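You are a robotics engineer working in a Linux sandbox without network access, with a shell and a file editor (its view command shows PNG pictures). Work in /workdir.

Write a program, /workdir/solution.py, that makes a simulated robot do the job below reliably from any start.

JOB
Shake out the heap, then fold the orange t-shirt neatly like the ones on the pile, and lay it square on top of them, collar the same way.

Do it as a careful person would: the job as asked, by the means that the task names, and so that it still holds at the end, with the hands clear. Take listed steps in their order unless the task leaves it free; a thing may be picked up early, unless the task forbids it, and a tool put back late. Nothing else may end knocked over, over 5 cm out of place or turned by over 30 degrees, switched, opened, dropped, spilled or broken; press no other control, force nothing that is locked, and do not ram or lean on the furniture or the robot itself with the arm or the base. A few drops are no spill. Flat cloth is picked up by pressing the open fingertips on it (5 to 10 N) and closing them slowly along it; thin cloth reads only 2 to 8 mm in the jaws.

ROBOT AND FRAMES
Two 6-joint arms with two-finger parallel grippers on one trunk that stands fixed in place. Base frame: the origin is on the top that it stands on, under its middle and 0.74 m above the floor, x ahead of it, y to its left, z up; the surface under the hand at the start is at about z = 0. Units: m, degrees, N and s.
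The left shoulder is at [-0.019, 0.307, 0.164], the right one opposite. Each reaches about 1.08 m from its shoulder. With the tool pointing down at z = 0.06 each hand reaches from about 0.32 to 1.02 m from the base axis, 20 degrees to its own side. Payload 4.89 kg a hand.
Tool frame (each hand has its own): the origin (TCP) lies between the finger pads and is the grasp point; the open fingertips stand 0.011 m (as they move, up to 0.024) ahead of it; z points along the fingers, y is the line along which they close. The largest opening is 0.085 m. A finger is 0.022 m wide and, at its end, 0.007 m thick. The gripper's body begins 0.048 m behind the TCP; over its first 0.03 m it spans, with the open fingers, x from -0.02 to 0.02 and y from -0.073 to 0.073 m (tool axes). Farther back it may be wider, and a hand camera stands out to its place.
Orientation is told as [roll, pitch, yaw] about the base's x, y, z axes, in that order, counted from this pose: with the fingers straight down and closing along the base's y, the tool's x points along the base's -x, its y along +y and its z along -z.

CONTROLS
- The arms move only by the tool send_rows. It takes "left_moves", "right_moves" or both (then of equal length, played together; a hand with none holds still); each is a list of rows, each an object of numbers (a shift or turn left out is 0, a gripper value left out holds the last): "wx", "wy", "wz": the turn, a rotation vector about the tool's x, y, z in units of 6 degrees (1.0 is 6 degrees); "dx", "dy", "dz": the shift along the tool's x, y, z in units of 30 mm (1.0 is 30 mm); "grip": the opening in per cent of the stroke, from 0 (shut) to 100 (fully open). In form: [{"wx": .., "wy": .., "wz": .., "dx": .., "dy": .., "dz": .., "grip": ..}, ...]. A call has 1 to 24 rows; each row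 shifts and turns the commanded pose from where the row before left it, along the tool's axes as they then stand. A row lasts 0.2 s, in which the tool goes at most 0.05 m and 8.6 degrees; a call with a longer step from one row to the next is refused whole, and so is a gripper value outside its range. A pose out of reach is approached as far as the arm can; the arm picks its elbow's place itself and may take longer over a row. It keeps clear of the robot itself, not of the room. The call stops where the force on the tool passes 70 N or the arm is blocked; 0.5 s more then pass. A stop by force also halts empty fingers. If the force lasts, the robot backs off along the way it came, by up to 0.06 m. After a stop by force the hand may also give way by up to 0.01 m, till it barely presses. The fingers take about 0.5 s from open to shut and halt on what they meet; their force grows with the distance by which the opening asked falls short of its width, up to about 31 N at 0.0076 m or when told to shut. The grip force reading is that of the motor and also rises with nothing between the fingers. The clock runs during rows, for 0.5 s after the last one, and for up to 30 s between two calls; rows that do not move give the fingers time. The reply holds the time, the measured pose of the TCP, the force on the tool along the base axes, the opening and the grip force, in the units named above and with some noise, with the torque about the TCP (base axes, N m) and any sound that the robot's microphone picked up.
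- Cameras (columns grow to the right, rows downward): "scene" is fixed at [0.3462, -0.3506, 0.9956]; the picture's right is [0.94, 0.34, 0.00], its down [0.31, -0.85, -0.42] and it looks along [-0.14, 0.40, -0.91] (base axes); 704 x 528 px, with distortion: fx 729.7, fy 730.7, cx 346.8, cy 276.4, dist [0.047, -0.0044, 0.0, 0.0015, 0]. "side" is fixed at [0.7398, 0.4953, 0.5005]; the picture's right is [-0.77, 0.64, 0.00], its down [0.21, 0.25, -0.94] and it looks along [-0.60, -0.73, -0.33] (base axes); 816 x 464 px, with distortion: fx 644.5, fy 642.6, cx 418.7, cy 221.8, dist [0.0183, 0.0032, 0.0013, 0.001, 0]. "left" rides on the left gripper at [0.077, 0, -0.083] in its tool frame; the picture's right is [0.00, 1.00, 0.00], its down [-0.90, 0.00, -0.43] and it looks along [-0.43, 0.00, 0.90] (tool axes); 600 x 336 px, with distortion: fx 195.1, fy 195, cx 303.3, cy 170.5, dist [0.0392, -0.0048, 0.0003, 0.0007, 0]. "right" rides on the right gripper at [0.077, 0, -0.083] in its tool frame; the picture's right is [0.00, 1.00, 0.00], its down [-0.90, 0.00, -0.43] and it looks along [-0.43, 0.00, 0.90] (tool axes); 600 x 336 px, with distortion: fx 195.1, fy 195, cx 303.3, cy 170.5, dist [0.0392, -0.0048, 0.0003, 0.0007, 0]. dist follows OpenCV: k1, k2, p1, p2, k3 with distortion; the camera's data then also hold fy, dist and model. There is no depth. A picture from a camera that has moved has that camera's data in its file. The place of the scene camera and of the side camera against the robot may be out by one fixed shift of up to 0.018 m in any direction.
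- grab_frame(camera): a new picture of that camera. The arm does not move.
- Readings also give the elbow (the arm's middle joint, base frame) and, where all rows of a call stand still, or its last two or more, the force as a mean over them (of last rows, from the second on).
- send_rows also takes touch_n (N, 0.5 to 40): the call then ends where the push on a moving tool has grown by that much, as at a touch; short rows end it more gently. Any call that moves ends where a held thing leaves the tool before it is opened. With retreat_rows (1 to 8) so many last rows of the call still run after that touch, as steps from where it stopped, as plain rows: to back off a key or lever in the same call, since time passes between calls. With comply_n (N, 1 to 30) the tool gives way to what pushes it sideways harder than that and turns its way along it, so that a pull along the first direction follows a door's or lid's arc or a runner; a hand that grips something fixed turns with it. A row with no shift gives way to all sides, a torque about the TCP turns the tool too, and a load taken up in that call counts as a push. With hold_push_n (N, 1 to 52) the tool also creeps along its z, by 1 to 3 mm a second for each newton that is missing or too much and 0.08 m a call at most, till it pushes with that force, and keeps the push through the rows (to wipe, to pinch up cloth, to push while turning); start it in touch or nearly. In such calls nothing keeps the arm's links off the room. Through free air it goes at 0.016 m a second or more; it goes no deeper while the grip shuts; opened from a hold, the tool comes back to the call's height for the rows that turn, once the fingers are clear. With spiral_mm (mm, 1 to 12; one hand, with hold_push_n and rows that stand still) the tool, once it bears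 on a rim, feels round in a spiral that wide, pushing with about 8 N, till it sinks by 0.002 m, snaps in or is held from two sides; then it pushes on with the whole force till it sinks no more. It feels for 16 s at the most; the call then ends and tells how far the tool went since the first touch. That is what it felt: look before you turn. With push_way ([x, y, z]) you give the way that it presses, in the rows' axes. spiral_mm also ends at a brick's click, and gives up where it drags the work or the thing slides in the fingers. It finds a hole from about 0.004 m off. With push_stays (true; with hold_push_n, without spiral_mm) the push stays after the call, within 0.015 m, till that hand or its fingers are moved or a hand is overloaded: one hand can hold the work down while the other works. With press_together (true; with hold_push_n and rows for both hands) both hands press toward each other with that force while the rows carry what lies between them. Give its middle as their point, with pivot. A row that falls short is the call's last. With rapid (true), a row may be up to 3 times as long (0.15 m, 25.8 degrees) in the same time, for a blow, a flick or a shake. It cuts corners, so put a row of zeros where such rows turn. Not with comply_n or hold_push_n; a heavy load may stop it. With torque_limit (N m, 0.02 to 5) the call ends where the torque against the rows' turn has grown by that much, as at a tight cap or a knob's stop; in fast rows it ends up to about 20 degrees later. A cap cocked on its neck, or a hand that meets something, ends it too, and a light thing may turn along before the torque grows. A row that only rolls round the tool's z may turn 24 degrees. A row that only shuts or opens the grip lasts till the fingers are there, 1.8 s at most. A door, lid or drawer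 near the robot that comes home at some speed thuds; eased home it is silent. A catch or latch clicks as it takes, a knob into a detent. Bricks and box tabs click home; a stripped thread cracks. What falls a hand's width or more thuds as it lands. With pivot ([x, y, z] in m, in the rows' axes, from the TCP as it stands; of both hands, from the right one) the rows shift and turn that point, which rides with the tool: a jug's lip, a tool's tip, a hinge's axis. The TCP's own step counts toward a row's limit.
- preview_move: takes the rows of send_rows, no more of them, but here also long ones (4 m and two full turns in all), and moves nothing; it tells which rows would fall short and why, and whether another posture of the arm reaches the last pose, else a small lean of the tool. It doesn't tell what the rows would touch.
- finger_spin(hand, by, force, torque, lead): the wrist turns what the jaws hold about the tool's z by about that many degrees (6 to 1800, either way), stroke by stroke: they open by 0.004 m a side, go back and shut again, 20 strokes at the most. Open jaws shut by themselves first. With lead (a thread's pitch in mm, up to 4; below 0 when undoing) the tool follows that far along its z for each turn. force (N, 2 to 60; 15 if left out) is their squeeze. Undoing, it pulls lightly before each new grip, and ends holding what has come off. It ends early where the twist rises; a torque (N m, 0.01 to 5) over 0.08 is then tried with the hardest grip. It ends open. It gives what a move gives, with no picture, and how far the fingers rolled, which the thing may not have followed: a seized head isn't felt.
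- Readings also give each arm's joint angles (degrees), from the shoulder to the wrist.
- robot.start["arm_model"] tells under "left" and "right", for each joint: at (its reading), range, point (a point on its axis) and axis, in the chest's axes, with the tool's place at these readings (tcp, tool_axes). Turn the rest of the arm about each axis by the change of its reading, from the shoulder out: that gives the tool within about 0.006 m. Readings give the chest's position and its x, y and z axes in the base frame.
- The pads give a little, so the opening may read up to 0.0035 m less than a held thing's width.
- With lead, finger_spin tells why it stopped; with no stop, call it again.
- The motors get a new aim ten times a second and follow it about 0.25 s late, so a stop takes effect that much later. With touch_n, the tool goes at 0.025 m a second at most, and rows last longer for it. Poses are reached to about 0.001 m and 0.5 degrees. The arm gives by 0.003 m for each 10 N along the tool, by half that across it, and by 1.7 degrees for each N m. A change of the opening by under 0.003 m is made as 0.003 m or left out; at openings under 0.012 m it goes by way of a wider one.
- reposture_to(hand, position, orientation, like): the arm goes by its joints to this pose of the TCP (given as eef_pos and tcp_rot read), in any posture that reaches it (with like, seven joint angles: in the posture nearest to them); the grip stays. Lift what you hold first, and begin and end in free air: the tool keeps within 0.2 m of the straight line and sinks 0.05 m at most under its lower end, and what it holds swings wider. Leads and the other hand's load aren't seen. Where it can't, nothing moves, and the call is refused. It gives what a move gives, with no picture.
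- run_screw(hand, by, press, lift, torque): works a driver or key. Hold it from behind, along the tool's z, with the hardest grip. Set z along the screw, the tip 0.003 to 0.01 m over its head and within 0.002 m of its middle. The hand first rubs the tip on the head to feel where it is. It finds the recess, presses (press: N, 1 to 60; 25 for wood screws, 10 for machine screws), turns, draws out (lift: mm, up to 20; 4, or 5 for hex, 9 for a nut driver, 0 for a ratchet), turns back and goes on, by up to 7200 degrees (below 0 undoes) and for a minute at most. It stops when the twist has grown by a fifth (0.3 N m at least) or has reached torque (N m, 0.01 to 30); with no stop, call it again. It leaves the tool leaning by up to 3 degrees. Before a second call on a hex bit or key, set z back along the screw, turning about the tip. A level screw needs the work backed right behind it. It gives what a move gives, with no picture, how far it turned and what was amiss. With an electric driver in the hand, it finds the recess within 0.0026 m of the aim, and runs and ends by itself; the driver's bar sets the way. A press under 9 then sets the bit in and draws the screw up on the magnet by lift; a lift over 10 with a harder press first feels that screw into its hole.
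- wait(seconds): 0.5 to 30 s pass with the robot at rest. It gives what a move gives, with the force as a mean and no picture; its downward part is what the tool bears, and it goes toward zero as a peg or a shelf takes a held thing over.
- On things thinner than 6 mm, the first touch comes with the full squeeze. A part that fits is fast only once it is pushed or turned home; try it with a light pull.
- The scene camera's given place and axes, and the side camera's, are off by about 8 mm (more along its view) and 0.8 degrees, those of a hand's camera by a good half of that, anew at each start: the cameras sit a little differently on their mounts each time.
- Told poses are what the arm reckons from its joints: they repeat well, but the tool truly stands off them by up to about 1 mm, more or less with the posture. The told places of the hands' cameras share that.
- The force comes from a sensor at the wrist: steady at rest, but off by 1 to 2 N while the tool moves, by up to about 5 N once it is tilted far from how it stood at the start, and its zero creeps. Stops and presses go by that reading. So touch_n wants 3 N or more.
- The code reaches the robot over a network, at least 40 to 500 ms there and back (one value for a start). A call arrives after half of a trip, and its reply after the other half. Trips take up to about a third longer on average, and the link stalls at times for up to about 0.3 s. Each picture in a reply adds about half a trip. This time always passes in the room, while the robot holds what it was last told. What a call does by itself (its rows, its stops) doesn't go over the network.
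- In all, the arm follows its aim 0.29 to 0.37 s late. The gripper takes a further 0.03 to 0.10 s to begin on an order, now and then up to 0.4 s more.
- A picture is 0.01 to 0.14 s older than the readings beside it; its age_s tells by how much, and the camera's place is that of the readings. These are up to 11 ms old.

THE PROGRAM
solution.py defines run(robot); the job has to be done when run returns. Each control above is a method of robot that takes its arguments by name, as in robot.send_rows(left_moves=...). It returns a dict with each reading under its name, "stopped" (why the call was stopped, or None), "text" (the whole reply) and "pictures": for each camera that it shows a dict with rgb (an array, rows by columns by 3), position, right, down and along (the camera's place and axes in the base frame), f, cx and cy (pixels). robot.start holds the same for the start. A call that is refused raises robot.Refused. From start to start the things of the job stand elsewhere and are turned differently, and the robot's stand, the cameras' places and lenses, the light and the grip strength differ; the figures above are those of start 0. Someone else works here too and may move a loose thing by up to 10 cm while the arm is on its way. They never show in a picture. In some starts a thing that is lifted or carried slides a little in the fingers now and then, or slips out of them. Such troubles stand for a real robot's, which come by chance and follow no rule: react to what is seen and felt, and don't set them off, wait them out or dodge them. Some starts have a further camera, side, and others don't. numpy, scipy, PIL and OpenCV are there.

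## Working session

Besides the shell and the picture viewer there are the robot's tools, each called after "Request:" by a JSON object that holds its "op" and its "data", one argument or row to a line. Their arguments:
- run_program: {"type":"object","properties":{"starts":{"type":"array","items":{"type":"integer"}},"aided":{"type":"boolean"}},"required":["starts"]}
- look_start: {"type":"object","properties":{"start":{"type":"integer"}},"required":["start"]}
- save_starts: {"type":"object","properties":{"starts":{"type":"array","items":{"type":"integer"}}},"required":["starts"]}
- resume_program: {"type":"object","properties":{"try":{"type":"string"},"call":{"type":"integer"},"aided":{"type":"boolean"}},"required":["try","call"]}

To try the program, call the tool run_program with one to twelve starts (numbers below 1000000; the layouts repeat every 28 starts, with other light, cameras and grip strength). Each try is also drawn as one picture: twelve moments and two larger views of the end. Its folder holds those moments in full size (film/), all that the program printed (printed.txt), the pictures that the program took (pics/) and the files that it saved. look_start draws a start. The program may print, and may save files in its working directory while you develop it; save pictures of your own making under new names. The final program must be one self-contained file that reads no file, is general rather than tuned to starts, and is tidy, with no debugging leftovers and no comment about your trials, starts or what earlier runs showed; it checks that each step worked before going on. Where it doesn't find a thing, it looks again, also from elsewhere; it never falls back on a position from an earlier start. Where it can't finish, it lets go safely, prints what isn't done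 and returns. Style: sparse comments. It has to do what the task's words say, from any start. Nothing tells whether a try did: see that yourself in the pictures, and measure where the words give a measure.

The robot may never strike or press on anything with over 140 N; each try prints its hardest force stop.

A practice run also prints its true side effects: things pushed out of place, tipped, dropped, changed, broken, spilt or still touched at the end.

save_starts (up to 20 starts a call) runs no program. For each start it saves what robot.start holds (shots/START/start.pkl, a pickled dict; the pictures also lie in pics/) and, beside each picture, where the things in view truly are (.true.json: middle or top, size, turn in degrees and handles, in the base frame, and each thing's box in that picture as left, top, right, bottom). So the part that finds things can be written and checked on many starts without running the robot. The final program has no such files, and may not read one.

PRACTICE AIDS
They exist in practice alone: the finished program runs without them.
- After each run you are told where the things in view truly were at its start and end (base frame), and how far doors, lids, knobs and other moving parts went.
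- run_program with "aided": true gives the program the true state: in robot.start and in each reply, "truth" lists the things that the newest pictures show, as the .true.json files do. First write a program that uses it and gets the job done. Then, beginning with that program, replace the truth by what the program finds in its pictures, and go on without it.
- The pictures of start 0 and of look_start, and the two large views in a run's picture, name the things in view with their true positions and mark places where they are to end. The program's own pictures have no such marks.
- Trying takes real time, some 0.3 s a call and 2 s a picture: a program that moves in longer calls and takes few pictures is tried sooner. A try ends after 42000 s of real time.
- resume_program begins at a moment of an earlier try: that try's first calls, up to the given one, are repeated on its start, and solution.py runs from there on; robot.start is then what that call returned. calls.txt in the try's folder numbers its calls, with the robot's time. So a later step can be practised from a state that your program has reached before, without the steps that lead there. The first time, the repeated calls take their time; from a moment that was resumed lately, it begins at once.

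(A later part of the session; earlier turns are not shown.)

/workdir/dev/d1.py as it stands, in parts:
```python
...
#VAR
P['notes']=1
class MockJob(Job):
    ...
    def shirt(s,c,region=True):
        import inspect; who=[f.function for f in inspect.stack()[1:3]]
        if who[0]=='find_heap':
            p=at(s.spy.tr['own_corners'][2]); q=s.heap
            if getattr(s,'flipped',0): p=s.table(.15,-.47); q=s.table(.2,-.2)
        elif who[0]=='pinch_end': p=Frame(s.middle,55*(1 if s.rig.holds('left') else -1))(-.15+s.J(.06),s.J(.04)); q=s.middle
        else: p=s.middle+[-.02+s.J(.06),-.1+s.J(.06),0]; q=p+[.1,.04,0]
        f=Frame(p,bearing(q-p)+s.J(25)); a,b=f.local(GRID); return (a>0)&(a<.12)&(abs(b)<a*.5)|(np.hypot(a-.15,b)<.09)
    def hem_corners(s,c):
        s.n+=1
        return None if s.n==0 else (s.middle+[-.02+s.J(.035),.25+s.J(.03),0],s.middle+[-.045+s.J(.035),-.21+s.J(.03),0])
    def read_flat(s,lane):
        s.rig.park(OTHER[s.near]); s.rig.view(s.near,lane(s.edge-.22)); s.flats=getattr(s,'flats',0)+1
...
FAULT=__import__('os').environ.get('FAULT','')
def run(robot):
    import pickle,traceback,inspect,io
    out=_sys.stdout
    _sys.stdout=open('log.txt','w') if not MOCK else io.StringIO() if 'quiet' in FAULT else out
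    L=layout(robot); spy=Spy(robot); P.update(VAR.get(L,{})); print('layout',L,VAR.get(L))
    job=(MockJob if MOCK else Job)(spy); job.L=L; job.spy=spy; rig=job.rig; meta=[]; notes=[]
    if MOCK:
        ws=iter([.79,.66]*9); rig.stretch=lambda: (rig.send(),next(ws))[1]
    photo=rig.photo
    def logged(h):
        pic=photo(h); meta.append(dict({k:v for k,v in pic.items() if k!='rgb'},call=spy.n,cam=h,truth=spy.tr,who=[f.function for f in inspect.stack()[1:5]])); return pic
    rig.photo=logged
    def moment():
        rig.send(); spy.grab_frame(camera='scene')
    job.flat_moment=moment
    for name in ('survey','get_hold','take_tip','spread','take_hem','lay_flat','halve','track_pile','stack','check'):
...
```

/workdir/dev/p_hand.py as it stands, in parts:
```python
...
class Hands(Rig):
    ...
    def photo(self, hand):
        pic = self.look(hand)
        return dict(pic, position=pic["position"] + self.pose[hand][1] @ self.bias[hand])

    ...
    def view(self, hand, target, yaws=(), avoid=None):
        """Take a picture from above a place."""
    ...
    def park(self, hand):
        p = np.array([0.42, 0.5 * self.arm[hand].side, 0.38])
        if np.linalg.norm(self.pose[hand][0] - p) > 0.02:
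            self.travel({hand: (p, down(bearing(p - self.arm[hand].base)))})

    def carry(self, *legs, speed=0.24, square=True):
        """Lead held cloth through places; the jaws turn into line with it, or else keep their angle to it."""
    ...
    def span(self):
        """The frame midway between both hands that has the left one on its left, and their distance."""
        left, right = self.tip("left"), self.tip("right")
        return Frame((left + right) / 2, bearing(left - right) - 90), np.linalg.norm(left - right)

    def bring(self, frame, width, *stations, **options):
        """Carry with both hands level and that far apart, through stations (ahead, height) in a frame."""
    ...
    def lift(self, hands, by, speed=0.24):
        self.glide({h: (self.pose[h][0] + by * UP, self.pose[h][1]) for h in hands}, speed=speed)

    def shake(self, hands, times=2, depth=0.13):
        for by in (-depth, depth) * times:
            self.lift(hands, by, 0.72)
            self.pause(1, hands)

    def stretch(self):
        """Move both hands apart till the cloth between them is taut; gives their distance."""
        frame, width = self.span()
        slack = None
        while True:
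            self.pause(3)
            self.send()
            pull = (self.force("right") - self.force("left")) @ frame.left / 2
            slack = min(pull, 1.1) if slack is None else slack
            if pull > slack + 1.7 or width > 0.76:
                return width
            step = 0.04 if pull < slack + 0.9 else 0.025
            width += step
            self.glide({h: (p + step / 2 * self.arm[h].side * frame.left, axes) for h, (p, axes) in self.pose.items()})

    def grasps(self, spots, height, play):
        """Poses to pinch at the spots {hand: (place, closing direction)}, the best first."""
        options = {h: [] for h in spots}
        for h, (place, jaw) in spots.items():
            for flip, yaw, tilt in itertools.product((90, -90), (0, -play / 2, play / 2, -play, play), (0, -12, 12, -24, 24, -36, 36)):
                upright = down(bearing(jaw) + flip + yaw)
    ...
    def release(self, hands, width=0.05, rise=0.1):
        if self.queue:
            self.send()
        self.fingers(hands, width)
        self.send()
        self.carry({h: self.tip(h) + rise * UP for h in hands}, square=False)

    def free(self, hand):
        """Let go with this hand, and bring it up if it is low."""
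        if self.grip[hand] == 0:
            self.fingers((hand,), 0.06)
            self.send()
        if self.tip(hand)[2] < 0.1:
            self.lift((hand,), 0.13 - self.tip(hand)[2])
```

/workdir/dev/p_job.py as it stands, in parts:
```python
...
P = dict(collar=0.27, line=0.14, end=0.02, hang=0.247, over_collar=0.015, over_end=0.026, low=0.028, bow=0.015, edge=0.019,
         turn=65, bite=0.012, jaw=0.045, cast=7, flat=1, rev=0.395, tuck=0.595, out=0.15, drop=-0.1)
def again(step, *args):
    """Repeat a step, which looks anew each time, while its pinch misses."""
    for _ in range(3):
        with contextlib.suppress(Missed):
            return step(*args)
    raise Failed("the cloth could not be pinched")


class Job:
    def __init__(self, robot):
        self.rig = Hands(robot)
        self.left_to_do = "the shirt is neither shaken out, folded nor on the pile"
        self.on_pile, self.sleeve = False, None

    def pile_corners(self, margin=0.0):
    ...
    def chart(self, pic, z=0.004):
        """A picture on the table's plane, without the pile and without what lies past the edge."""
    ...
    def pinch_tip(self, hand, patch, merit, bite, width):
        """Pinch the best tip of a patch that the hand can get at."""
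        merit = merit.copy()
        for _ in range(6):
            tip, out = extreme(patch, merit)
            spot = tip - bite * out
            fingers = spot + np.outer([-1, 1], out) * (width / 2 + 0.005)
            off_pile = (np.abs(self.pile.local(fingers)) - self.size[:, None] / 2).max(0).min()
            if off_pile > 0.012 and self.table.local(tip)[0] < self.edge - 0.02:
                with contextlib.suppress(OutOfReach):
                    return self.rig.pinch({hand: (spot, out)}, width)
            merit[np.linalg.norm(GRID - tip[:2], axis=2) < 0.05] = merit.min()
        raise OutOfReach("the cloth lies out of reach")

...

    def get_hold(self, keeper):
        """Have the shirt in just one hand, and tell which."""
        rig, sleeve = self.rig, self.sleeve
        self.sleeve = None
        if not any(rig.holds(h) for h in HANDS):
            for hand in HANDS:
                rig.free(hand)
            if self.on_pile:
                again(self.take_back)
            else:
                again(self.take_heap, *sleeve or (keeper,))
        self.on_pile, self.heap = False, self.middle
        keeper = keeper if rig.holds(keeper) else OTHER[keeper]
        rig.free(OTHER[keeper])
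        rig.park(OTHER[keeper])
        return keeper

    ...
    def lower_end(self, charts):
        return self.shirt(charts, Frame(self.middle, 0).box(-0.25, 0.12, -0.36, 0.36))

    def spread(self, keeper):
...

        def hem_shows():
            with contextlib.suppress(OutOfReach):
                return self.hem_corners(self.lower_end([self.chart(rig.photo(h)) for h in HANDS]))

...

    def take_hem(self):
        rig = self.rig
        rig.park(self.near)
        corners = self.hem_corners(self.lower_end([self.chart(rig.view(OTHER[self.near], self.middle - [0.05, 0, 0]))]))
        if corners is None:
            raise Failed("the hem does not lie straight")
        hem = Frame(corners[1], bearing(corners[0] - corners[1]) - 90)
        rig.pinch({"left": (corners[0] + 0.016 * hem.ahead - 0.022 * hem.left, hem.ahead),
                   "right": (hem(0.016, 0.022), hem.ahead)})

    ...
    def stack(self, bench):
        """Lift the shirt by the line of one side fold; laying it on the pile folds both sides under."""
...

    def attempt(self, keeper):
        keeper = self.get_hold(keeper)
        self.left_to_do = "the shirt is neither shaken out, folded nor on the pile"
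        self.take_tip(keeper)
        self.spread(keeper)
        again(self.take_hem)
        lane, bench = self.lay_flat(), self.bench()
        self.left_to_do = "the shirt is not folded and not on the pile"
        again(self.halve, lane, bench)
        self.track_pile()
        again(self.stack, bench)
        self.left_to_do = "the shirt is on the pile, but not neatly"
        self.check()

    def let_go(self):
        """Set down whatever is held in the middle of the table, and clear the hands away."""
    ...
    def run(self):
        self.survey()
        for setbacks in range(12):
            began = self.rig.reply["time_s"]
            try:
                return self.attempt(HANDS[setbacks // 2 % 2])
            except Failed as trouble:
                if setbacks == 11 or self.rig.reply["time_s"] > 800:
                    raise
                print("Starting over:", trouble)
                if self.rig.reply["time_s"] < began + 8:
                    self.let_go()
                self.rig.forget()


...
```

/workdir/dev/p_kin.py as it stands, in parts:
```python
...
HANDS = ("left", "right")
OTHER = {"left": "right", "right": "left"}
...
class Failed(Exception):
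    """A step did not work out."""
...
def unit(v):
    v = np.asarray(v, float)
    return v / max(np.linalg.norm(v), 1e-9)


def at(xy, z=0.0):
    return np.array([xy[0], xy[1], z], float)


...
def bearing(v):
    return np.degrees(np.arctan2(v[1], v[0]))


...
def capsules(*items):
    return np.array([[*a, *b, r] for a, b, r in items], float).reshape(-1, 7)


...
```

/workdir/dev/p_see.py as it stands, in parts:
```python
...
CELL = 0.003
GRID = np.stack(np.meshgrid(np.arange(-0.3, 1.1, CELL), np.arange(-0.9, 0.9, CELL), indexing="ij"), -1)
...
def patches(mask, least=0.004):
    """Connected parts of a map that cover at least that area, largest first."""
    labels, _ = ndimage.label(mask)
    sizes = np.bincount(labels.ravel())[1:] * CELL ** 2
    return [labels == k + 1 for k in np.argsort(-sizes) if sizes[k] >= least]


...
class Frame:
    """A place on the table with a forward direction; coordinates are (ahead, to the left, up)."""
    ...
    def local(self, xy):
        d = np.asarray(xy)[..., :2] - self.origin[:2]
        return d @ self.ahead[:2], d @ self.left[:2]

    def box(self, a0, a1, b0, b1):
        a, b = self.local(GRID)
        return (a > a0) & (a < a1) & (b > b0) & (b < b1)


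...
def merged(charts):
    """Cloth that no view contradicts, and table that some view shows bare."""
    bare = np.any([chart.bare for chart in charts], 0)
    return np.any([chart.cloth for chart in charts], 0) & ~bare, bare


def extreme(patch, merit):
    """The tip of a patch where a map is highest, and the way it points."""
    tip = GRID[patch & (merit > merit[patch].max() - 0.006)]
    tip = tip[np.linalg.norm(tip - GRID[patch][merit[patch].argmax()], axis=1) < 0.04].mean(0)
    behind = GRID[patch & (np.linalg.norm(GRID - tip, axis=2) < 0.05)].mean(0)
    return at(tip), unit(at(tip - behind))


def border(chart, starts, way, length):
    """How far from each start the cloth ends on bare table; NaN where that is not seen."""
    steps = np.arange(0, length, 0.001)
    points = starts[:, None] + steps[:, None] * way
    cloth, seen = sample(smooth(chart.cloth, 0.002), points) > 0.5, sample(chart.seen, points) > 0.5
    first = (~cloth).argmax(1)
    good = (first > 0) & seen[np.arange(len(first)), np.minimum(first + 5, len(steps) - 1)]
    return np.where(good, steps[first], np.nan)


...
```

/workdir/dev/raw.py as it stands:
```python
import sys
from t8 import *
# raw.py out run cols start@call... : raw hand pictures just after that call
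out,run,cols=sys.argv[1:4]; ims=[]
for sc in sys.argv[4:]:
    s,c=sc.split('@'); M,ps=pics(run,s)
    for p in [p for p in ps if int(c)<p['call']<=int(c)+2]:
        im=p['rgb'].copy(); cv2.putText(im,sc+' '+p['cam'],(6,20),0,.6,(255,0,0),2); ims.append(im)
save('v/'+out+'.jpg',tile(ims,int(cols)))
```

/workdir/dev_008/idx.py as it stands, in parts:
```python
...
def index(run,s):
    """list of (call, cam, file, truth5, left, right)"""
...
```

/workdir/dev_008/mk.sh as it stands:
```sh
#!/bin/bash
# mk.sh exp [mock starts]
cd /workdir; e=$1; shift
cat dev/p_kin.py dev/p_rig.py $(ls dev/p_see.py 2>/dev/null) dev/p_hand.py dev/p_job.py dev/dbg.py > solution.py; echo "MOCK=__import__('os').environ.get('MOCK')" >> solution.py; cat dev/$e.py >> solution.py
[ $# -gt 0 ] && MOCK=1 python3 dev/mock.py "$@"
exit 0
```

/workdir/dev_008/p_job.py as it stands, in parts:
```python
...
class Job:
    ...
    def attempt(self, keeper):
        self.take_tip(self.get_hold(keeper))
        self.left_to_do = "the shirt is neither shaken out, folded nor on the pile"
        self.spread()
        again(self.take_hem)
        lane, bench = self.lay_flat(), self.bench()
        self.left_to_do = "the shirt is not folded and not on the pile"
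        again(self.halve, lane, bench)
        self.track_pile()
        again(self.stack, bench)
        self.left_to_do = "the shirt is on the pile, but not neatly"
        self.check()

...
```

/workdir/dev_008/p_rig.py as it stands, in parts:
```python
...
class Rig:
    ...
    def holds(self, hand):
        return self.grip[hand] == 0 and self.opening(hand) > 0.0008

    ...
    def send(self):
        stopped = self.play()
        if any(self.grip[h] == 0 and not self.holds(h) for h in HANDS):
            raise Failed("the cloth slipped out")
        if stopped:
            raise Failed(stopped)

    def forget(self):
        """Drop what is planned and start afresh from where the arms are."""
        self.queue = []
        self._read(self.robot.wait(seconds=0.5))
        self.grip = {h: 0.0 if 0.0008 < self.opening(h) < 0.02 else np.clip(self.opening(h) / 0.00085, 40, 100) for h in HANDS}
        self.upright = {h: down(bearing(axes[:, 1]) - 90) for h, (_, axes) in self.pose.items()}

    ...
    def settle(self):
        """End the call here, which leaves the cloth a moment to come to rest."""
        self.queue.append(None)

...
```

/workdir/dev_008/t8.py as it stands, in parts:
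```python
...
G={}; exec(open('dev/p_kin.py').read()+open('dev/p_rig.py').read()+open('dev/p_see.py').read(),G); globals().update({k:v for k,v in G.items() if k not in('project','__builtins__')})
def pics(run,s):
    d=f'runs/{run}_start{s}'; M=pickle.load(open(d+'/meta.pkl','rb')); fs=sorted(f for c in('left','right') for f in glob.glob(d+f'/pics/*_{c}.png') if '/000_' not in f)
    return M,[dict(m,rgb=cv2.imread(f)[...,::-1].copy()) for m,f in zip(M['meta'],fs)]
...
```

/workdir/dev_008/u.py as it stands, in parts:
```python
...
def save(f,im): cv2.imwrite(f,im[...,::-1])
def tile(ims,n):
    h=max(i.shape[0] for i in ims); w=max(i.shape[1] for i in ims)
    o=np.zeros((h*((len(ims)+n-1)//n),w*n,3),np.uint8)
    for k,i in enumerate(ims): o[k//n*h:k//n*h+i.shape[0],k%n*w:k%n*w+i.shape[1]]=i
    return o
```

View /workdir/v/a.jpg

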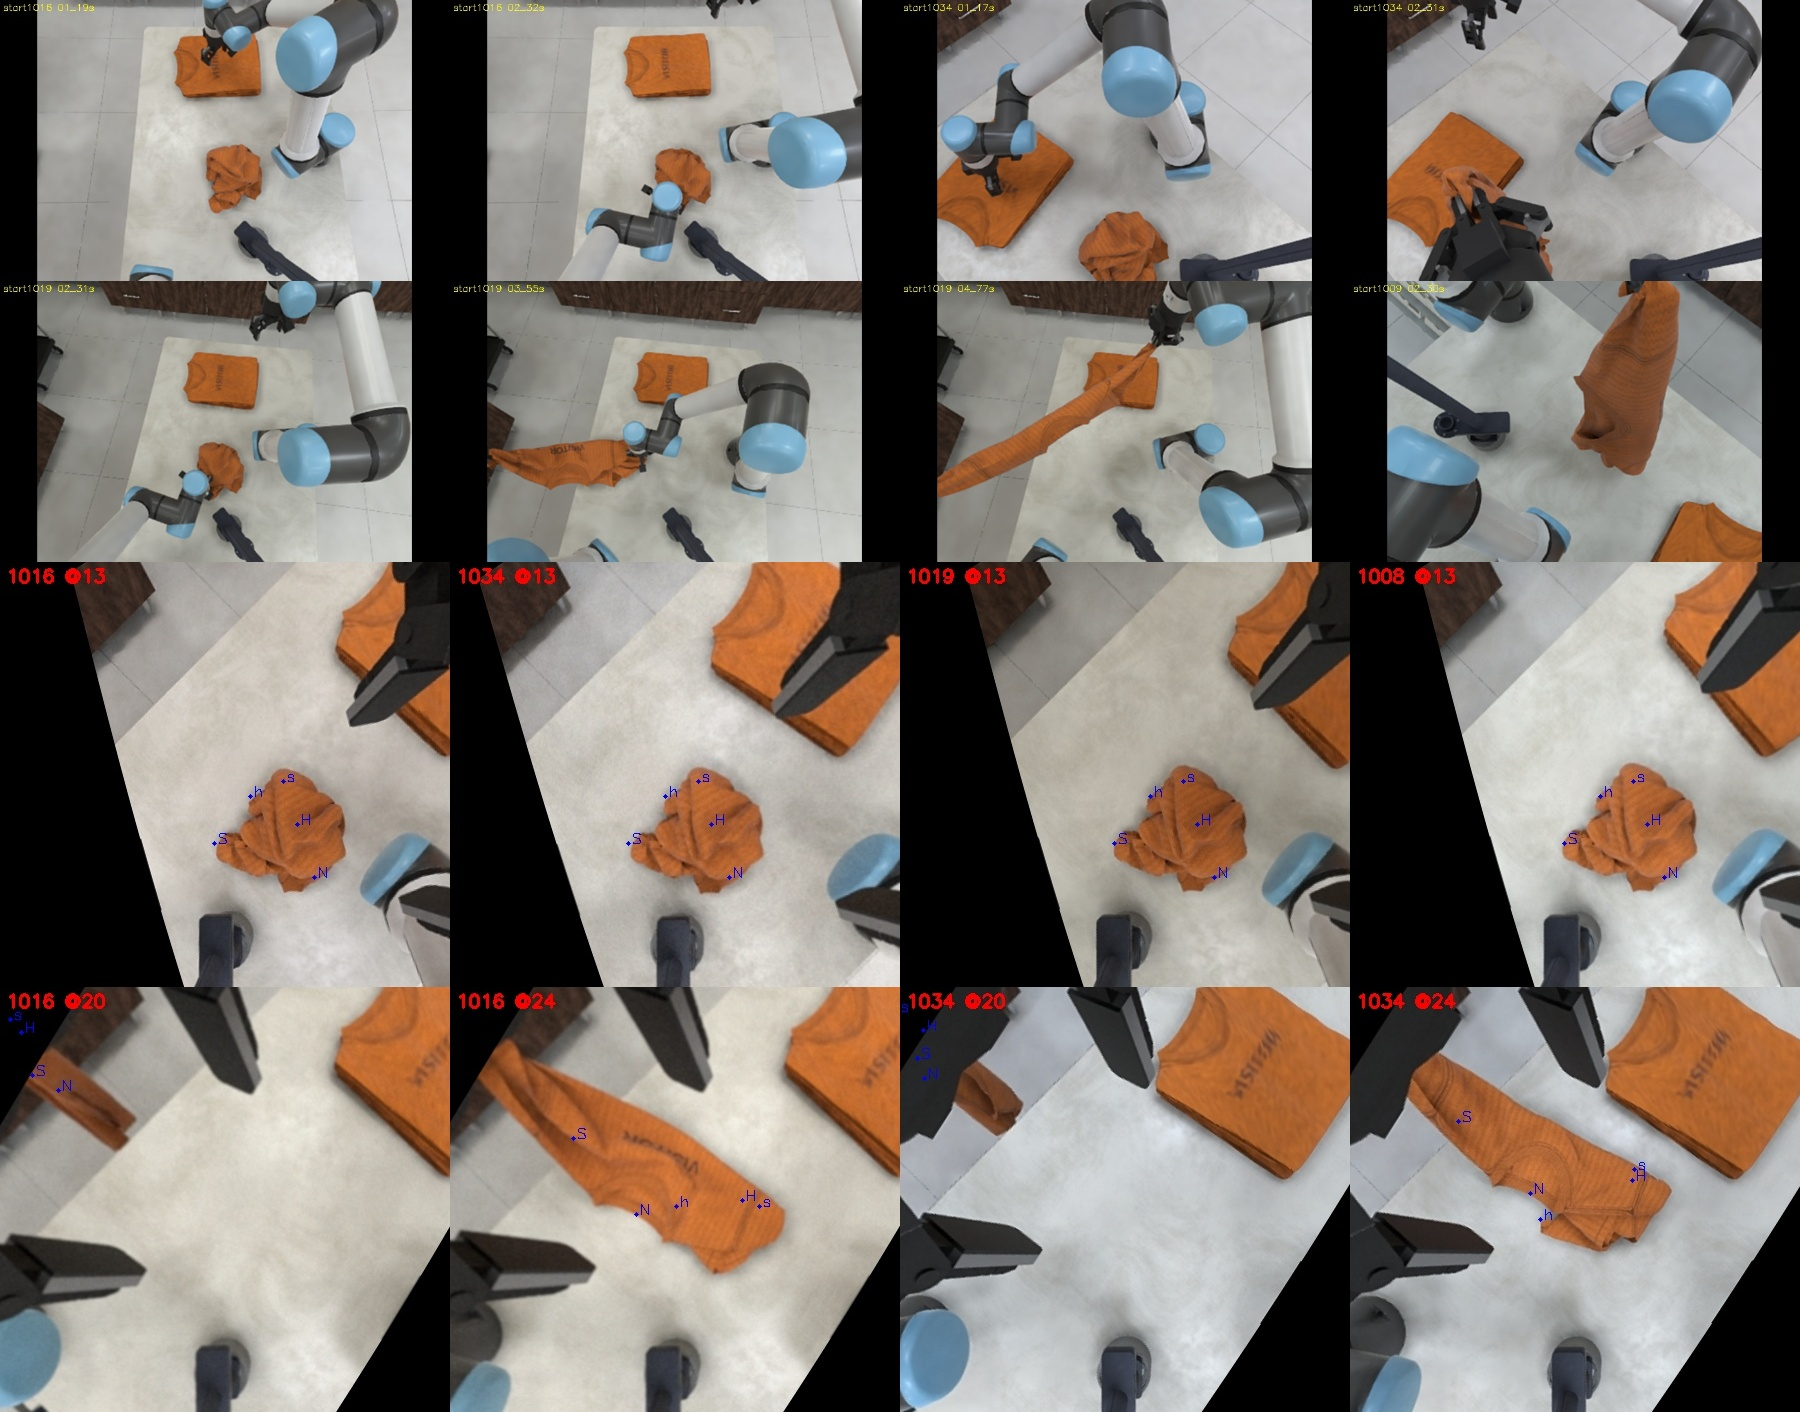

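```bash
cd /workdir
cat > dev/jb.py <<'E'
import re
from t8 import *
exec(open('dev/p_hand.py').read()+open('dev/p_job.py').read(),G); Job=G['Job']
def job(run,s):
    M,ps=pics(run,s); j=Job.__new__(Job); o,a,j.size,j.top=M['pile']; j.pile=Frame(o,a)
    ang,j.edge=map(float,re.search(r'edge (\S+) (\S+) top',open(f'runs/{run}_start{s}/log.txt').read()).groups())
    j.side=1 if ang>0 else -1; j.table=Frame((0,0),ang,j.side); j.middle=j.table(j.edge-.245,-.235); return j,ps
E
cat > dev/t10.py <<'E'
from jb import *
ims=[]
for s in sys.argv[2].split(','):
    j,ps=job(sys.argv[1],s); hs=[p for p in ps if 'hem_shows' in p['who']]; last=None
    for a,b in zip(hs[::2],hs[1::2]):
        C=np.array(a['truth']['own_corners'])
        if last is not None and np.abs(C-last).max()<.05: continue
        last=C
        try: patch=j.lower_end([j.chart(a),j.chart(b)])
        except Exception as e: print(s,a['call'],e); continue
        x,y=GRID[...,0],GRID[...,1]; l,r=(extreme(patch,sd*y-x)[0] for sd in (1,-1)); hem=Frame((l+r)/2,bearing(l-r)-90); half=np.linalg.norm(l-r)/2
        near=patch&(x<j.middle[0]+.05)
        print(s,a['call'],'zc',C[:,2].round(2),'area %.3f near %.3f minx %.3f half %.3f ang %.0f filled %.2f straight %.3f'%(patch.sum()*CELL**2,near.sum()*CELL**2,x[patch].min()-j.middle[0],half,hem.angle,patch[hem.box(.015,.07,-half,half)].mean(),hem.local(GRID[patch])[0].min()),(l-j.middle)[:2].round(2),(r-j.middle)[:2].round(2))
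        im=np.dstack([patch*200]*3).astype('u1')[100:330,150:450][::-1,::-1].copy(); cv2.putText(im,'%s@%d'%(s,a['call']),(4,16),0,.5,(255,0,0),1); ims.append(im)
save('v/a.jpg',tile(ims,6))
E
python3 dev/t10.py 012 1008,1021,1024,1010,1011,1009,1012,1032,1030,1019,1016,1034
```

```text
1008 29 zc [0.   0.01 0.31 0.29] area 0.054 near 0.032 minx -0.032 half 0.230 ang -4 filled 1.00 straight -0.008 [0.   0.28] [-0.03 -0.18]
1021 29 zc [0.   0.   0.32 0.29] area 0.048 near 0.031 minx -0.034 half 0.229 ang -5 filled 0.99 straight -0.008 [0.01 0.29] [-0.03 -0.17]
1024 28 zc [0.   0.   0.32 0.31] area 0.071 near 0.041 minx -0.060 half 0.229 ang -6 filled 1.00 straight -0.010 [-0.01  0.28] [-0.06 -0.17]
1010 28 zc [0.3  0.01 0.31 0.  ] area 0.011 near 0.002 minx 0.021 half 0.045 ang -10 filled 1.00 straight -0.010 [ 0.04 -0.02] [ 0.03 -0.1 ]
1010 51 zc [0.01 0.   0.32 0.3 ] area 0.056 near 0.024 minx -0.039 half 0.222 ang -9 filled 0.98 straight -0.005 [0.03 0.28] [-0.04 -0.16]
1011 41 zc [0.   0.01 0.32 0.3 ] area 0.070 near 0.037 minx -0.047 half 0.229 ang -5 filled 1.00 straight -0.004 [-0.01  0.25] [-0.04 -0.2 ]
1009 43 zc [0.   0.01 0.31 0.3 ] area 0.043 near 0.021 minx -0.047 half 0.187 ang -12 filled 0.99 straight -0.005 [0.04 0.21] [-0.04 -0.15]
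1009 66 zc [0.3  0.02 0.31 0.  ] area 0.004 near 0.000 minx 0.073 half 0.085 ang 10 filled 0.16 straight -0.010 [0.08 0.25] [0.11 0.08]
1009 87 zc [0.29 0.03 0.31 0.  ] area 0.010 near 0.001 minx 0.025 half 0.065 ang 22 filled 0.72 straight -0.012 [ 0.03 -0.05] [ 0.08 -0.17]
1012 32 zc [0.3  0.01 0.31 0.  ] area 0.017 near 0.004 minx 0.006 half 0.151 ang -21 filled 0.40 straight -0.019 [0.12 0.19] [ 0.01 -0.09]
1012 55 zc [0.   0.   0.32 0.31] area 0.043 near 0.015 minx -0.024 half 0.169 ang -10 filled 1.00 straight -0.007 [0.04 0.17] [-0.02 -0.16]
1012 78 the shirt is not in view
1032 30 the shirt is not in view
1032 54 zc [0.   0.01 0.31 0.3 ] area 0.042 near 0.018 minx -0.041 half 0.174 ang -13 filled 1.00 straight -0.004 [0.04 0.18] [-0.04 -0.15]
1032 78 the shirt is not in view
1032 99 zc [0.3  0.05 0.31 0.  ] area 0.006 near 0.000 minx 0.046 half 0.111 ang 15 filled 0.08 straight -0.017 [ 0.05 -0.01] [ 0.1  -0.22]
1030 43 zc [0.   0.01 0.31 0.31] area 0.035 near 0.011 minx -0.007 half 0.228 ang -10 filled 0.82 straight -0.009 [0.07 0.26] [-0.   -0.19]
1030 66 the shirt is not in view
1030 86 zc [0.32 0.04 0.31 0.01] area 0.027 near 0.015 minx -0.073 half 0.056 ang 16 filled 1.00 straight -0.016 [-0.06 -0.12] [-0.03 -0.23]
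1019 30 the shirt is not in view
1019 50 zc [0.3  0.19 0.32 0.12] area 0.008 near 0.001 minx 0.032 half 0.077 ang 19 filled 0.36 straight -0.018 [ 0.04 -0.04] [ 0.09 -0.19]
1019 71 zc [0.25 0.22 0.32 0.14] area 0.009 near 0.002 minx 0.026 half 0.086 ang 18 filled 0.30 straight -0.021 [ 0.03 -0.04] [ 0.08 -0.2 ]
1016 54 zc [0.   0.   0.31 0.24] area 0.038 near 0.017 minx -0.033 half 0.120 ang 10 filled 1.00 straight -0.013 [-0.03  0.13] [ 0.01 -0.1 ]
1034 54 zc [0.   0.   0.32 0.25] area 0.034 near 0.016 minx -0.044 half 0.106 ang 16 filled 1.00 straight -0.010 [-0.04  0.12] [ 0.02 -0.09]
1034 77 zc [0.04 0.18 0.32 0.  ] area 0.048 near 0.021 minx -0.032 half 0.211 ang 3 filled 0.68 straight -0.100 [0.05 0.22] [ 0.07 -0.2 ]
1034 81 zc [0.06 0.18 0.32 0.  ] area 0.051 near 0.024 minx -0.041 half 0.164 ang -15 filled 0.96 straight -0.052 [0.05 0.22] [-0.04 -0.1 ]
```

View /workdir/v/a.jpg

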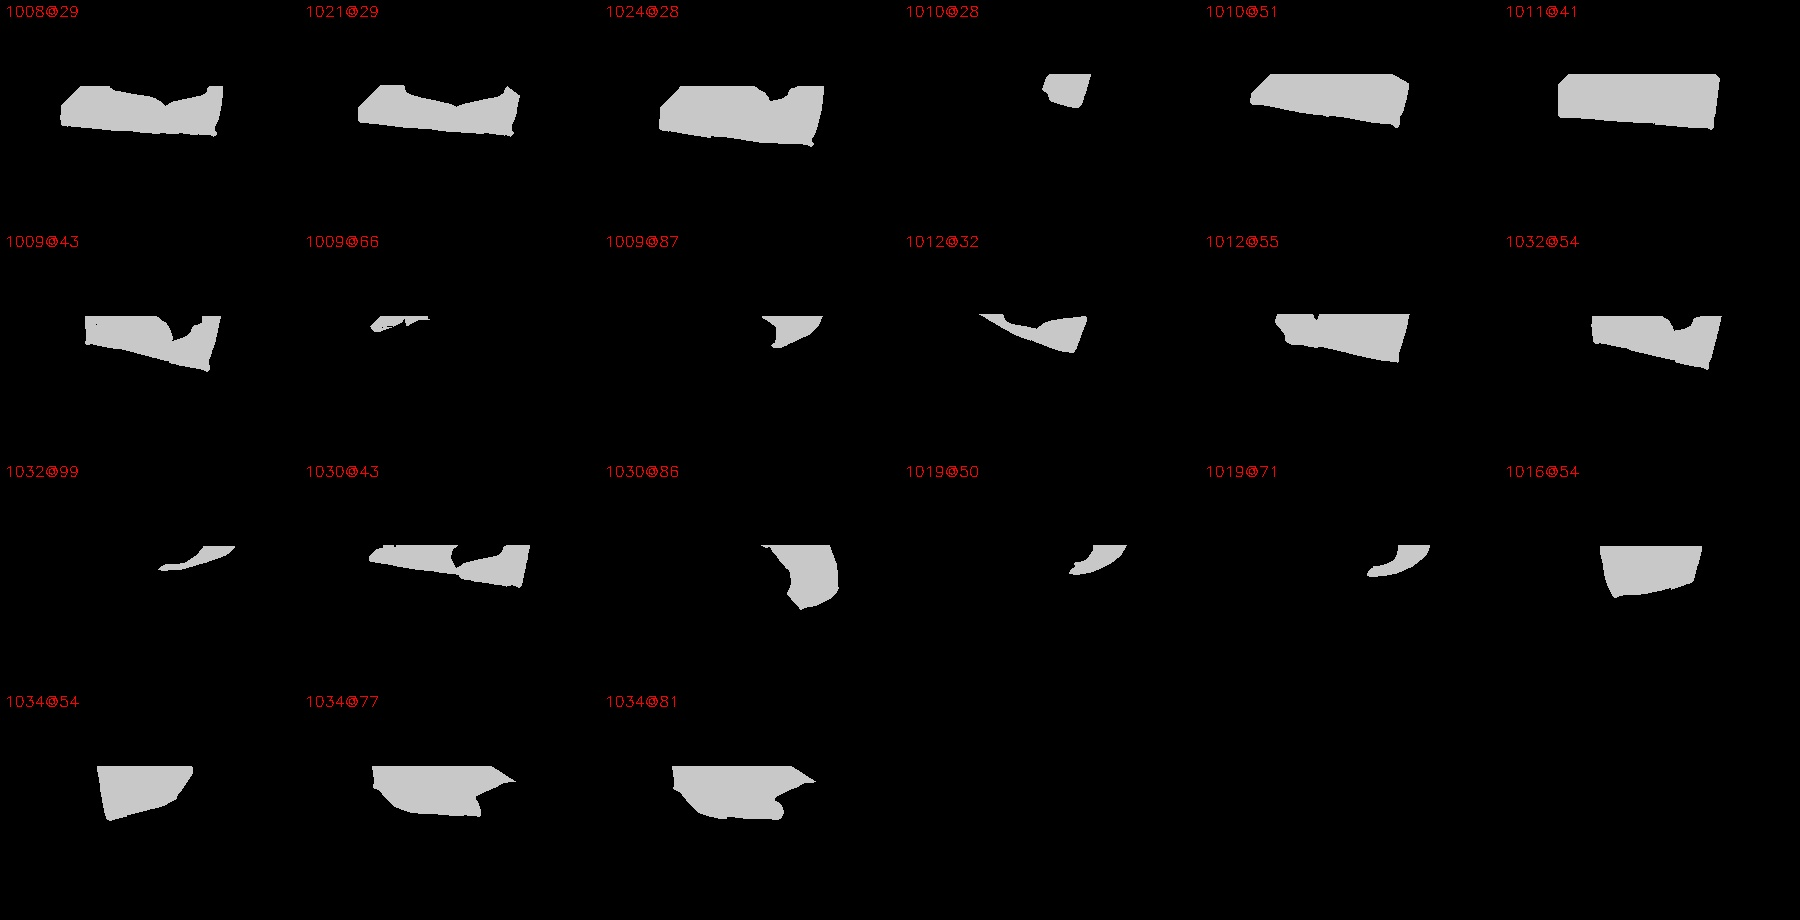

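```bash
cd /workdir; ls -d runs/008* | tr '\n' ' '; cat > dev/t11.py <<'E'
from jb import *
ims=[]
for run in sys.argv[1].split(','):
  for d in sorted(glob.glob(f'runs/{run}_start*')):
    s=d.split('start')[1]
    try: j,ps=job(run,s)
    except Exception as e: continue
    tp=[p for p in ps if p['who'][1] in('pinch_end',) and 'take_tip' in p['who']+['take_tip']]
    for p in tp[:1]:
        sd=1 if p['cam']=='right' else -1; way=Frame(j.middle,55*sd); C=np.array(p['truth']['own_corners']); hand=C[C[:,2].argmax()]
        try: patch=j.shirt([j.chart(p)],way.box(-.4,.4,-.25,.25))
        except Exception as e: print(run,s,e); continue
        o=[]
        for k in (0,.2,.35,.5,.7):
            tip,out=extreme(patch,np.linalg.norm(GRID-hand[:2],axis=2)-k*sd*way.local(GRID)[1]); e=np.linalg.norm(C[:,:2]-tip[:2],axis=1)
            o.append('+'.join('%s%d'%('hHSs'[i],100*e[i]) for i in np.argsort(e)[:2] if e[i]<.07 or i==e.argmin()))
        print(run,s,'hHSs'[C[:,2].argmax()],o,'s',np.round(way.local(C[3]),2),'h',np.round(way.local(C[0]),2))
E
python3 dev/t11.py 012,008
```

```text
runs/008_start0 runs/008_start10 runs/008_start15 runs/008_start18 runs/008_start19 runs/008_start20 runs/008_start22 runs/008_start23 runs/008_start25 runs/008_start3 runs/008_start4 runs/008_start8 012 1008 S ['s2+h5', 's2+h5', 's3+h5', 's3+h5', 's4+h5'] s [-0.07 -0.08] h [-0.02 -0.08]
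012 1009 S ['h0', 'h0', 's0', 's0', 's1'] s [ 0.02 -0.11] h [-0.05  0.04]
012 1010 S ['h1', 'h1', 'h1', 'h1', 'h1'] s [0.03 0.  ] h [-0.13 -0.07]
012 1011 S ['h0', 'h0', 'h0', 'h0', 'h0'] s [0.03 0.01] h [-0.11 -0.11]
012 1012 S ['h0', 'h0', 'h0', 'h0', 's4'] s [ 0.01 -0.07] h [-0.09  0.09]
012 1016 the shirt is not in view
012 1019 S ['h0+s5', 's1+h6', 's1+h6', 's1+h6', 's1+h6'] s [-0.03 -0.09] h [-0.04 -0.04]
012 1021 S ['s2', 's2', 's3', 's5', 's5'] s [-0.08 -0.06] h [-0.09  0.03]
012 1024 S ['s1', 's1', 's2', 's2', 's2'] s [-0.05 -0.1 ] h [-0.05 -0.03]
012 1030 S ['h0', 'h0', 's0', 's0', 's1'] s [-0.03 -0.1 ] h [-0.08  0.06]
012 1032 S ['h0', 'h0', 's1', 's1', 's1'] s [ 0.01 -0.12] h [-0.05  0.04]
012 1034 the shirt is not in view
008 0 S ['h1', 's2+h4', 's1+h5', 's1+h5', 's1+h5'] s [ 0.  -0.1] h [-0.02 -0.04]
008 10 S ['h0', 'h0', 'h0', 'h0', 'h0'] s [-0.01  0.02] h [-0.13 -0.01]
008 15 S ['h0', 'h0', 'h0', 'h0', 'h0'] s [-0.04  0.1 ] h [-0.12 -0.09]
008 18 S ['h0', 'h0', 's0', 's0', 's0'] s [ 0.01 -0.13] h [-0.04  0.02]
008 19 S ['s2+h2', 's2+h2', 'h2+s2', 'h3+s3', 'h3+s3'] s [-0.07 -0.04] h [-0.06 -0.04]
008 20 S ['h0', 'h0', 'h0', 'h0', 's3'] s [ 0.04 -0.09] h [-0.04 -0.01]
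008 22 S ['s1', 's0', 's0', 's0', 's1'] s [-0.   -0.12] h [-0.02  0.04]
008 23 S ['h0', 'h0', 's1', 's1', 's1'] s [ 0.02 -0.12] h [-0.04  0.04]
008 25 S ['h0', 'h0', 'h0', 's0', 's0'] s [ 0.05 -0.12] h [-0.02  0.01]
008 3 S ['h0', 'h0', 'h1', 'h1', 'h2'] s [ 0.01 -0.01] h [-0.12  0.07]
008 8 S ['s0+h4', 's1+h4', 's1+h4', 's1+h5', 's1+h5'] s [-0.05 -0.08] h [-0.02 -0.05]
```

```bash
cd /workdir; cp -r dev dev_012; python3 - <<'E'
import re
f='dev/p_job.py'; s=open(f).read()
a=s.index('    def get_hold(self, keeper):'); b=s.index('    def take_hem(self):')
new='''    def get_hold(self):
        """Have the shirt in just one hand, the keeper."""
        rig, sleeve = self.rig, self.sleeve
        self.sleeve = None
        if not any(rig.holds(h) for h in HANDS):
            for hand in HANDS:
                rig.free(hand)
            if self.on_pile:
                again(self.take_back)
            else:
                again(self.take_heap, *sleeve or (self.keeper,))
        self.on_pile, self.heap = False, self.middle
        if not rig.holds(self.keeper):
            self.keeper = OTHER[self.keeper]
        rig.free(OTHER[self.keeper])

    def take_tip(self):
        """Shake the shirt in one hand, trail it on the table, and pinch its end with the other."""
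        rig, hand, other = self.rig, self.keeper, OTHER[self.keeper]
        way = Frame(self.middle, 55 * rig.arm[hand].side, rig.arm[hand].side)

        def trail(back, height, end):
            rig.park(other)
            rig.carry({hand: at(rig.tip(hand), max(rig.tip(hand)[2] + 0.02, 0.13))}, {hand: way(-0.02, 0, 0.82)}, speed=0.4)
            rig.shake((hand,))
            rig.carry({hand: way(back, 0, height)}, speed=0.3)
            rig.settle()
            rig.carry({hand: way(end - 0.16, 0, 0.27)}, {hand: way(end, 0, 0.245)})
            again(pinch_end)

        def pinch_end():
            chart = self.chart(rig.view(other, way(-0.1), avoid=capsules((way(-0.1), rig.tip(hand), 0.07))))
            patch = self.shirt([chart], way.box(-0.4, 0.4, -0.25, 0.25))
            merit = np.linalg.norm(GRID - rig.tip(hand)[:2], axis=2) - 0.45 * way.local(GRID)[1]
            self.pinch_tip(other, patch, merit, P["bite"], P["jaw"])

        try:
            trail(-0.26, 0.78, 0.46)
        except OutOfReach:
            trail(-0.24, 0.58, 0.27)

    def lower_end(self, charts):
        """What lies on the table in front of the hands, and where the table is bare."""
        cloth, bare = merged(charts)
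        cloth &= Frame(self.middle, 0).box(-0.25, 0.12, -0.36, 0.36)
        return np.any([np.zeros_like(cloth), *patches(cloth, 0.003)], 0), bare

    def spread(self):
        """Lay the shirt out by its sleeves, so that its hem lies straight."""
        rig, bench, other = self.rig, Frame(self.middle, 0), OTHER[self.keeper]
        side = rig.arm[other].side

        def lay_out():
            rig.lift(HANDS, 0.1)
            rig.bring(bench, min(rig.span()[1], 0.62), (0.05, 0.6), speed=0.35)
            width = rig.stretch()
            rig.shake(HANDS)
            rig.bring(bench, width, (-0.1, 0.535), (0.1, 0.345), (0.22, 0.305))
            cloth, bare = self.lower_end([self.chart(rig.photo(h)) for h in HANDS])
            print("width", round(width, 3), "area", round(cloth.sum() * CELL ** 2, 3))
            return cloth.sum() * CELL ** 2 < 0.03, width > 0.56 and find_hem(cloth, bare)

        def pinch_corner():
            cloth, _ = self.lower_end([self.chart(rig.view(other, bench(-0.05)))])
            self.pinch_tip(other, cloth, -GRID @ unit([1, -0.25 * side]), 0.02, 0.055)

        # Held diagonally, the shirt hangs short, with the free sleeve lowest.
        diagonal, hem = lay_out()
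        if diagonal:
            rig.carry({other: bench(0.12, 0.17 * side, 0.08), self.keeper: bench(0.22, -0.3 * side, 0.23)})
            rig.release((other,), 0.06)
            again(pinch_corner)
            diagonal, hem = lay_out()
        if not hem:
            rig.bring(bench, 0.4, (0.08, 0.42))
            rig.send()
            # A twisted sleeve curls its side of the shirt, and unwinds once it hangs free.
            if not diagonal or self.setbacks % 3 == 2:
                self.keeper = other
            raise Failed("the shirt did not open out")
        rig.bring(bench, 0.3, (0.16, 0.18))
        rig.bring(bench, 0.26, (0.14, 0.08))
        rig.release(HANDS, 0.06)

'''
s=s[:a]+new+s[b:]
s=s.replace('''self.hem_corners(self.lower_end([self.chart(rig.view(OTHER[self.near], self.middle - [0.05, 0, 0]))]))''','''find_hem(*self.lower_end([self.chart(rig.view(OTHER[self.near], self.middle - [0.05, 0, 0]))]))''')
s=s.replace('''        for _ in range(6):
            tip, out = extreme(patch, merit)''','''        for _ in range(6 * patch.any()):
            tip, out = extreme(patch, merit)''')
s=s.replace('''        self.on_pile, self.sleeve = False, None
''','''        self.keeper, self.setbacks, self.on_pile, self.sleeve = "left", 0, False, None
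''')
s=s.replace('''    def attempt(self, keeper):
        keeper = self.get_hold(keeper)
''','''    def attempt(self):
        self.get_hold()
''').replace('self.take_tip(keeper)','self.take_tip()').replace('self.spread(keeper)','self.spread()')
a=s.index('        for setbacks in range(12):'); b=s.index('def run(robot):')
s=s[:a]+'''        while True:
            began = self.rig.reply["time_s"]
            try:
                return self.attempt()
            except Failed as trouble:
                self.setbacks += 1
                if self.setbacks > 15 or self.rig.reply["time_s"] > 1200:
                    raise
                print("Starting over:", trouble)
                if self.rig.reply["time_s"] < began + 8:
                    self.let_go()
                    self.keeper = OTHER[self.keeper]
                self.rig.forget()


'''+s[b:]
open(f,'w').write(s)
f='dev/p_see.py'; s=open(f).read()
s=s.replace('''def border(chart''','''def find_hem(cloth, bare):
    """The near corners of the shirt as (left, right), if the whole hem runs straight between them."""
    if not cloth.any():
        return None
    left, right = (extreme(cloth, side * GRID[..., 1] - GRID[..., 0])[0] for side in (1, -1))
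    hem, half = Frame((left + right) / 2, bearing(left - right) - 90), np.linalg.norm(left - right) / 2
    if 0.208 < half < 0.26 and abs(hem.angle) < 18 and hem.local(GRID[cloth])[0].min() > -0.045:
        if bare[hem.box(0.015, 0.07, -half, half)].mean() < 0.12:
            return left, right
    return None


def border(chart''')
open(f,'w').write(s)
f='dev/d1.py'; s=open(f).read()
s=s.replace('''    def hem_corners(s,c):
        s.n+=1
        return None if s.n==0 else (s.middle+[-.02+s.J(.035),.25+s.J(.03),0],s.middle+[-.045+s.J(.035),-.21+s.J(.03),0])
''','''    def lower_end(s,c):
        import inspect; who=inspect.stack()[1].function
        if who=='pinch_corner': return s.shirt(c),None
        s.n+=1; diag=s.n in(1,3)
        globals()['find_hem']=lambda *a: None if diag or (s.n==2 and 'curl' in FAULT) else (s.middle+[-.02+s.J(.035),.25+s.J(.03),0],s.middle+[-.045+s.J(.035),-.21+s.J(.03),0])
        if s.n==2 and 'curl' not in FAULT: s.n=9
        return np.ones(100 if diag else 5000),None
''')
s=s.replace("ws=iter([.79,.66]*9); rig.stretch=lambda: (rig.send(),next(ws))[1]","ws=iter([.77,.66]*9)\n        def stretch():\n            w=next(ws); rig.bring(rig.span()[0],w,(0,.6)); rig.send(); return w\n        rig.stretch=stretch")
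s=s.replace("P['notes']=1","P['notes']=9")
open(f,'w').write(s)
E
grep -n "find_hem" -A3 dev/p_job.py | head -20; sed -i 's/if corners is None:/if not corners:/' dev/p_job.py; dev/mk.sh d1; cat dev/mock.py | head -80; time FAULT=quiet,curl MOCK=2 python3 dev/mock.py 0 2 4 12
```

```text
228:            return cloth.sum() * CELL ** 2 < 0.03, width > 0.56 and find_hem(cloth, bare)
229-
230-        def pinch_corner():
231-            cloth, _ = self.lower_end([self.chart(rig.view(other, bench(-0.05)))])
--
255:        corners = find_hem(*self.lower_end([self.chart(rig.view(OTHER[self.near], self.middle - [0.05, 0, 0]))]))
256-        if corners is None:
257-            raise Failed("the hem does not lie straight")
258-        hem = Frame(corners[1], bearing(corners[0] - corners[1]) - 90)
import pickle,sys,numpy as np
from scipy.spatial.transform import Rotation
class Mock:
    class Refused(Exception): pass
    def __init__(s,i,G):
        s.start=pickle.load(open(f'/workdir/shots/{i}/start.pkl','rb')); s.G=G
        import json
        s.start['truth']=json.load(open(f'/workdir/shots/{i}/pics/000_scene.true.json'))['things']
        s.arm={h:G['Arm'](s.start['arm_model'][h],np.array(s.start['chest position'])) for h in G['HANDS']}
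        s.st=dict(s.start); s.st['text']=''
        s.hook=None
    def pose(s,h): return np.array(s.st[h+'_eef_pos']),Rotation.from_euler('xyz',s.st[h+'_tcp_rot'],degrees=True).as_matrix()@np.diag([-1.,1,-1])
    def send_rows(s,**kw):
        st=dict(s.st); k=3 if kw.get('rapid') else 1
        for h in ('left','right'):
            rows=kw.get(h+'_moves')
            if not rows: continue
            assert len(rows)<=24
            n=len(rows); p,R=s.pose(h)
            for r in rows:
                d=np.array([r.get(a,0) for a in('dx','dy','dz')])*.03; w=np.array([r.get(a,0) for a in('wx','wy','wz')])*6
                assert np.linalg.norm(d)<=.05*k and np.linalg.norm(w)<=8.6*k,(h,d,w,k)
                p=p+R@d; R=R@Rotation.from_rotvec(w,degrees=True).as_matrix()
                q=s.arm[h].solve(p,R,0); assert q is not None,(h,p)
                if 'grip' in r:
                    assert 0<=r['grip']<=100
                    st[h+'_opening']=max(r["grip"]*.00085,.006)
            st[h+'_eef_pos']=list(p); st[h+'_tcp_rot']=list(Rotation.from_matrix(R@np.diag([-1.,1,-1])).as_euler('xyz',degrees=True)); st[h+'_joint angles']=list(np.insert(q,2,0))
        st['time_s']+=n*.2+.9; s.st=st
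        if s.hook: s.hook(s)
        return s.st
    def wait(s,seconds):
        s.st=dict(s.st); s.st['time_s']+=seconds+.4; return s.st
    def grab_frame(s,camera):
        s.st['time_s']+=.6
        p=dict(s.start['pictures'][camera])
        if camera in('left','right'):
            c,R=s.pose(camera); p['position']=c+R@[.077,0,-.083]; p['right']=R@[0,1,0]; p['down']=R@[-.903,0,-.4295]; p['along']=R@[-.4295,0,.903]
        return {'pictures':{camera:p},'truth':s.st['truth']}
if __name__=='__main__':
    G={}; exec(compile(open('/workdir/solution.py').read(),'solution.py','exec'),G)
    for i in sys.argv[1:]: G['run'](Mock(int(i),G))
0 t=221 spread@34: the shirt did not open out ['spread:1094']; ok
2 t=222 spread@34: the shirt did not open out ['spread:1094']; ok
4 t=217 spread@34: the shirt did not open out ['spread:1094']; ok
12 t=221 spread@34: the shirt did not open out ['spread:1094']; ok
real	0m23.762s
user	0m23.808s
sys	0m0.148s
```

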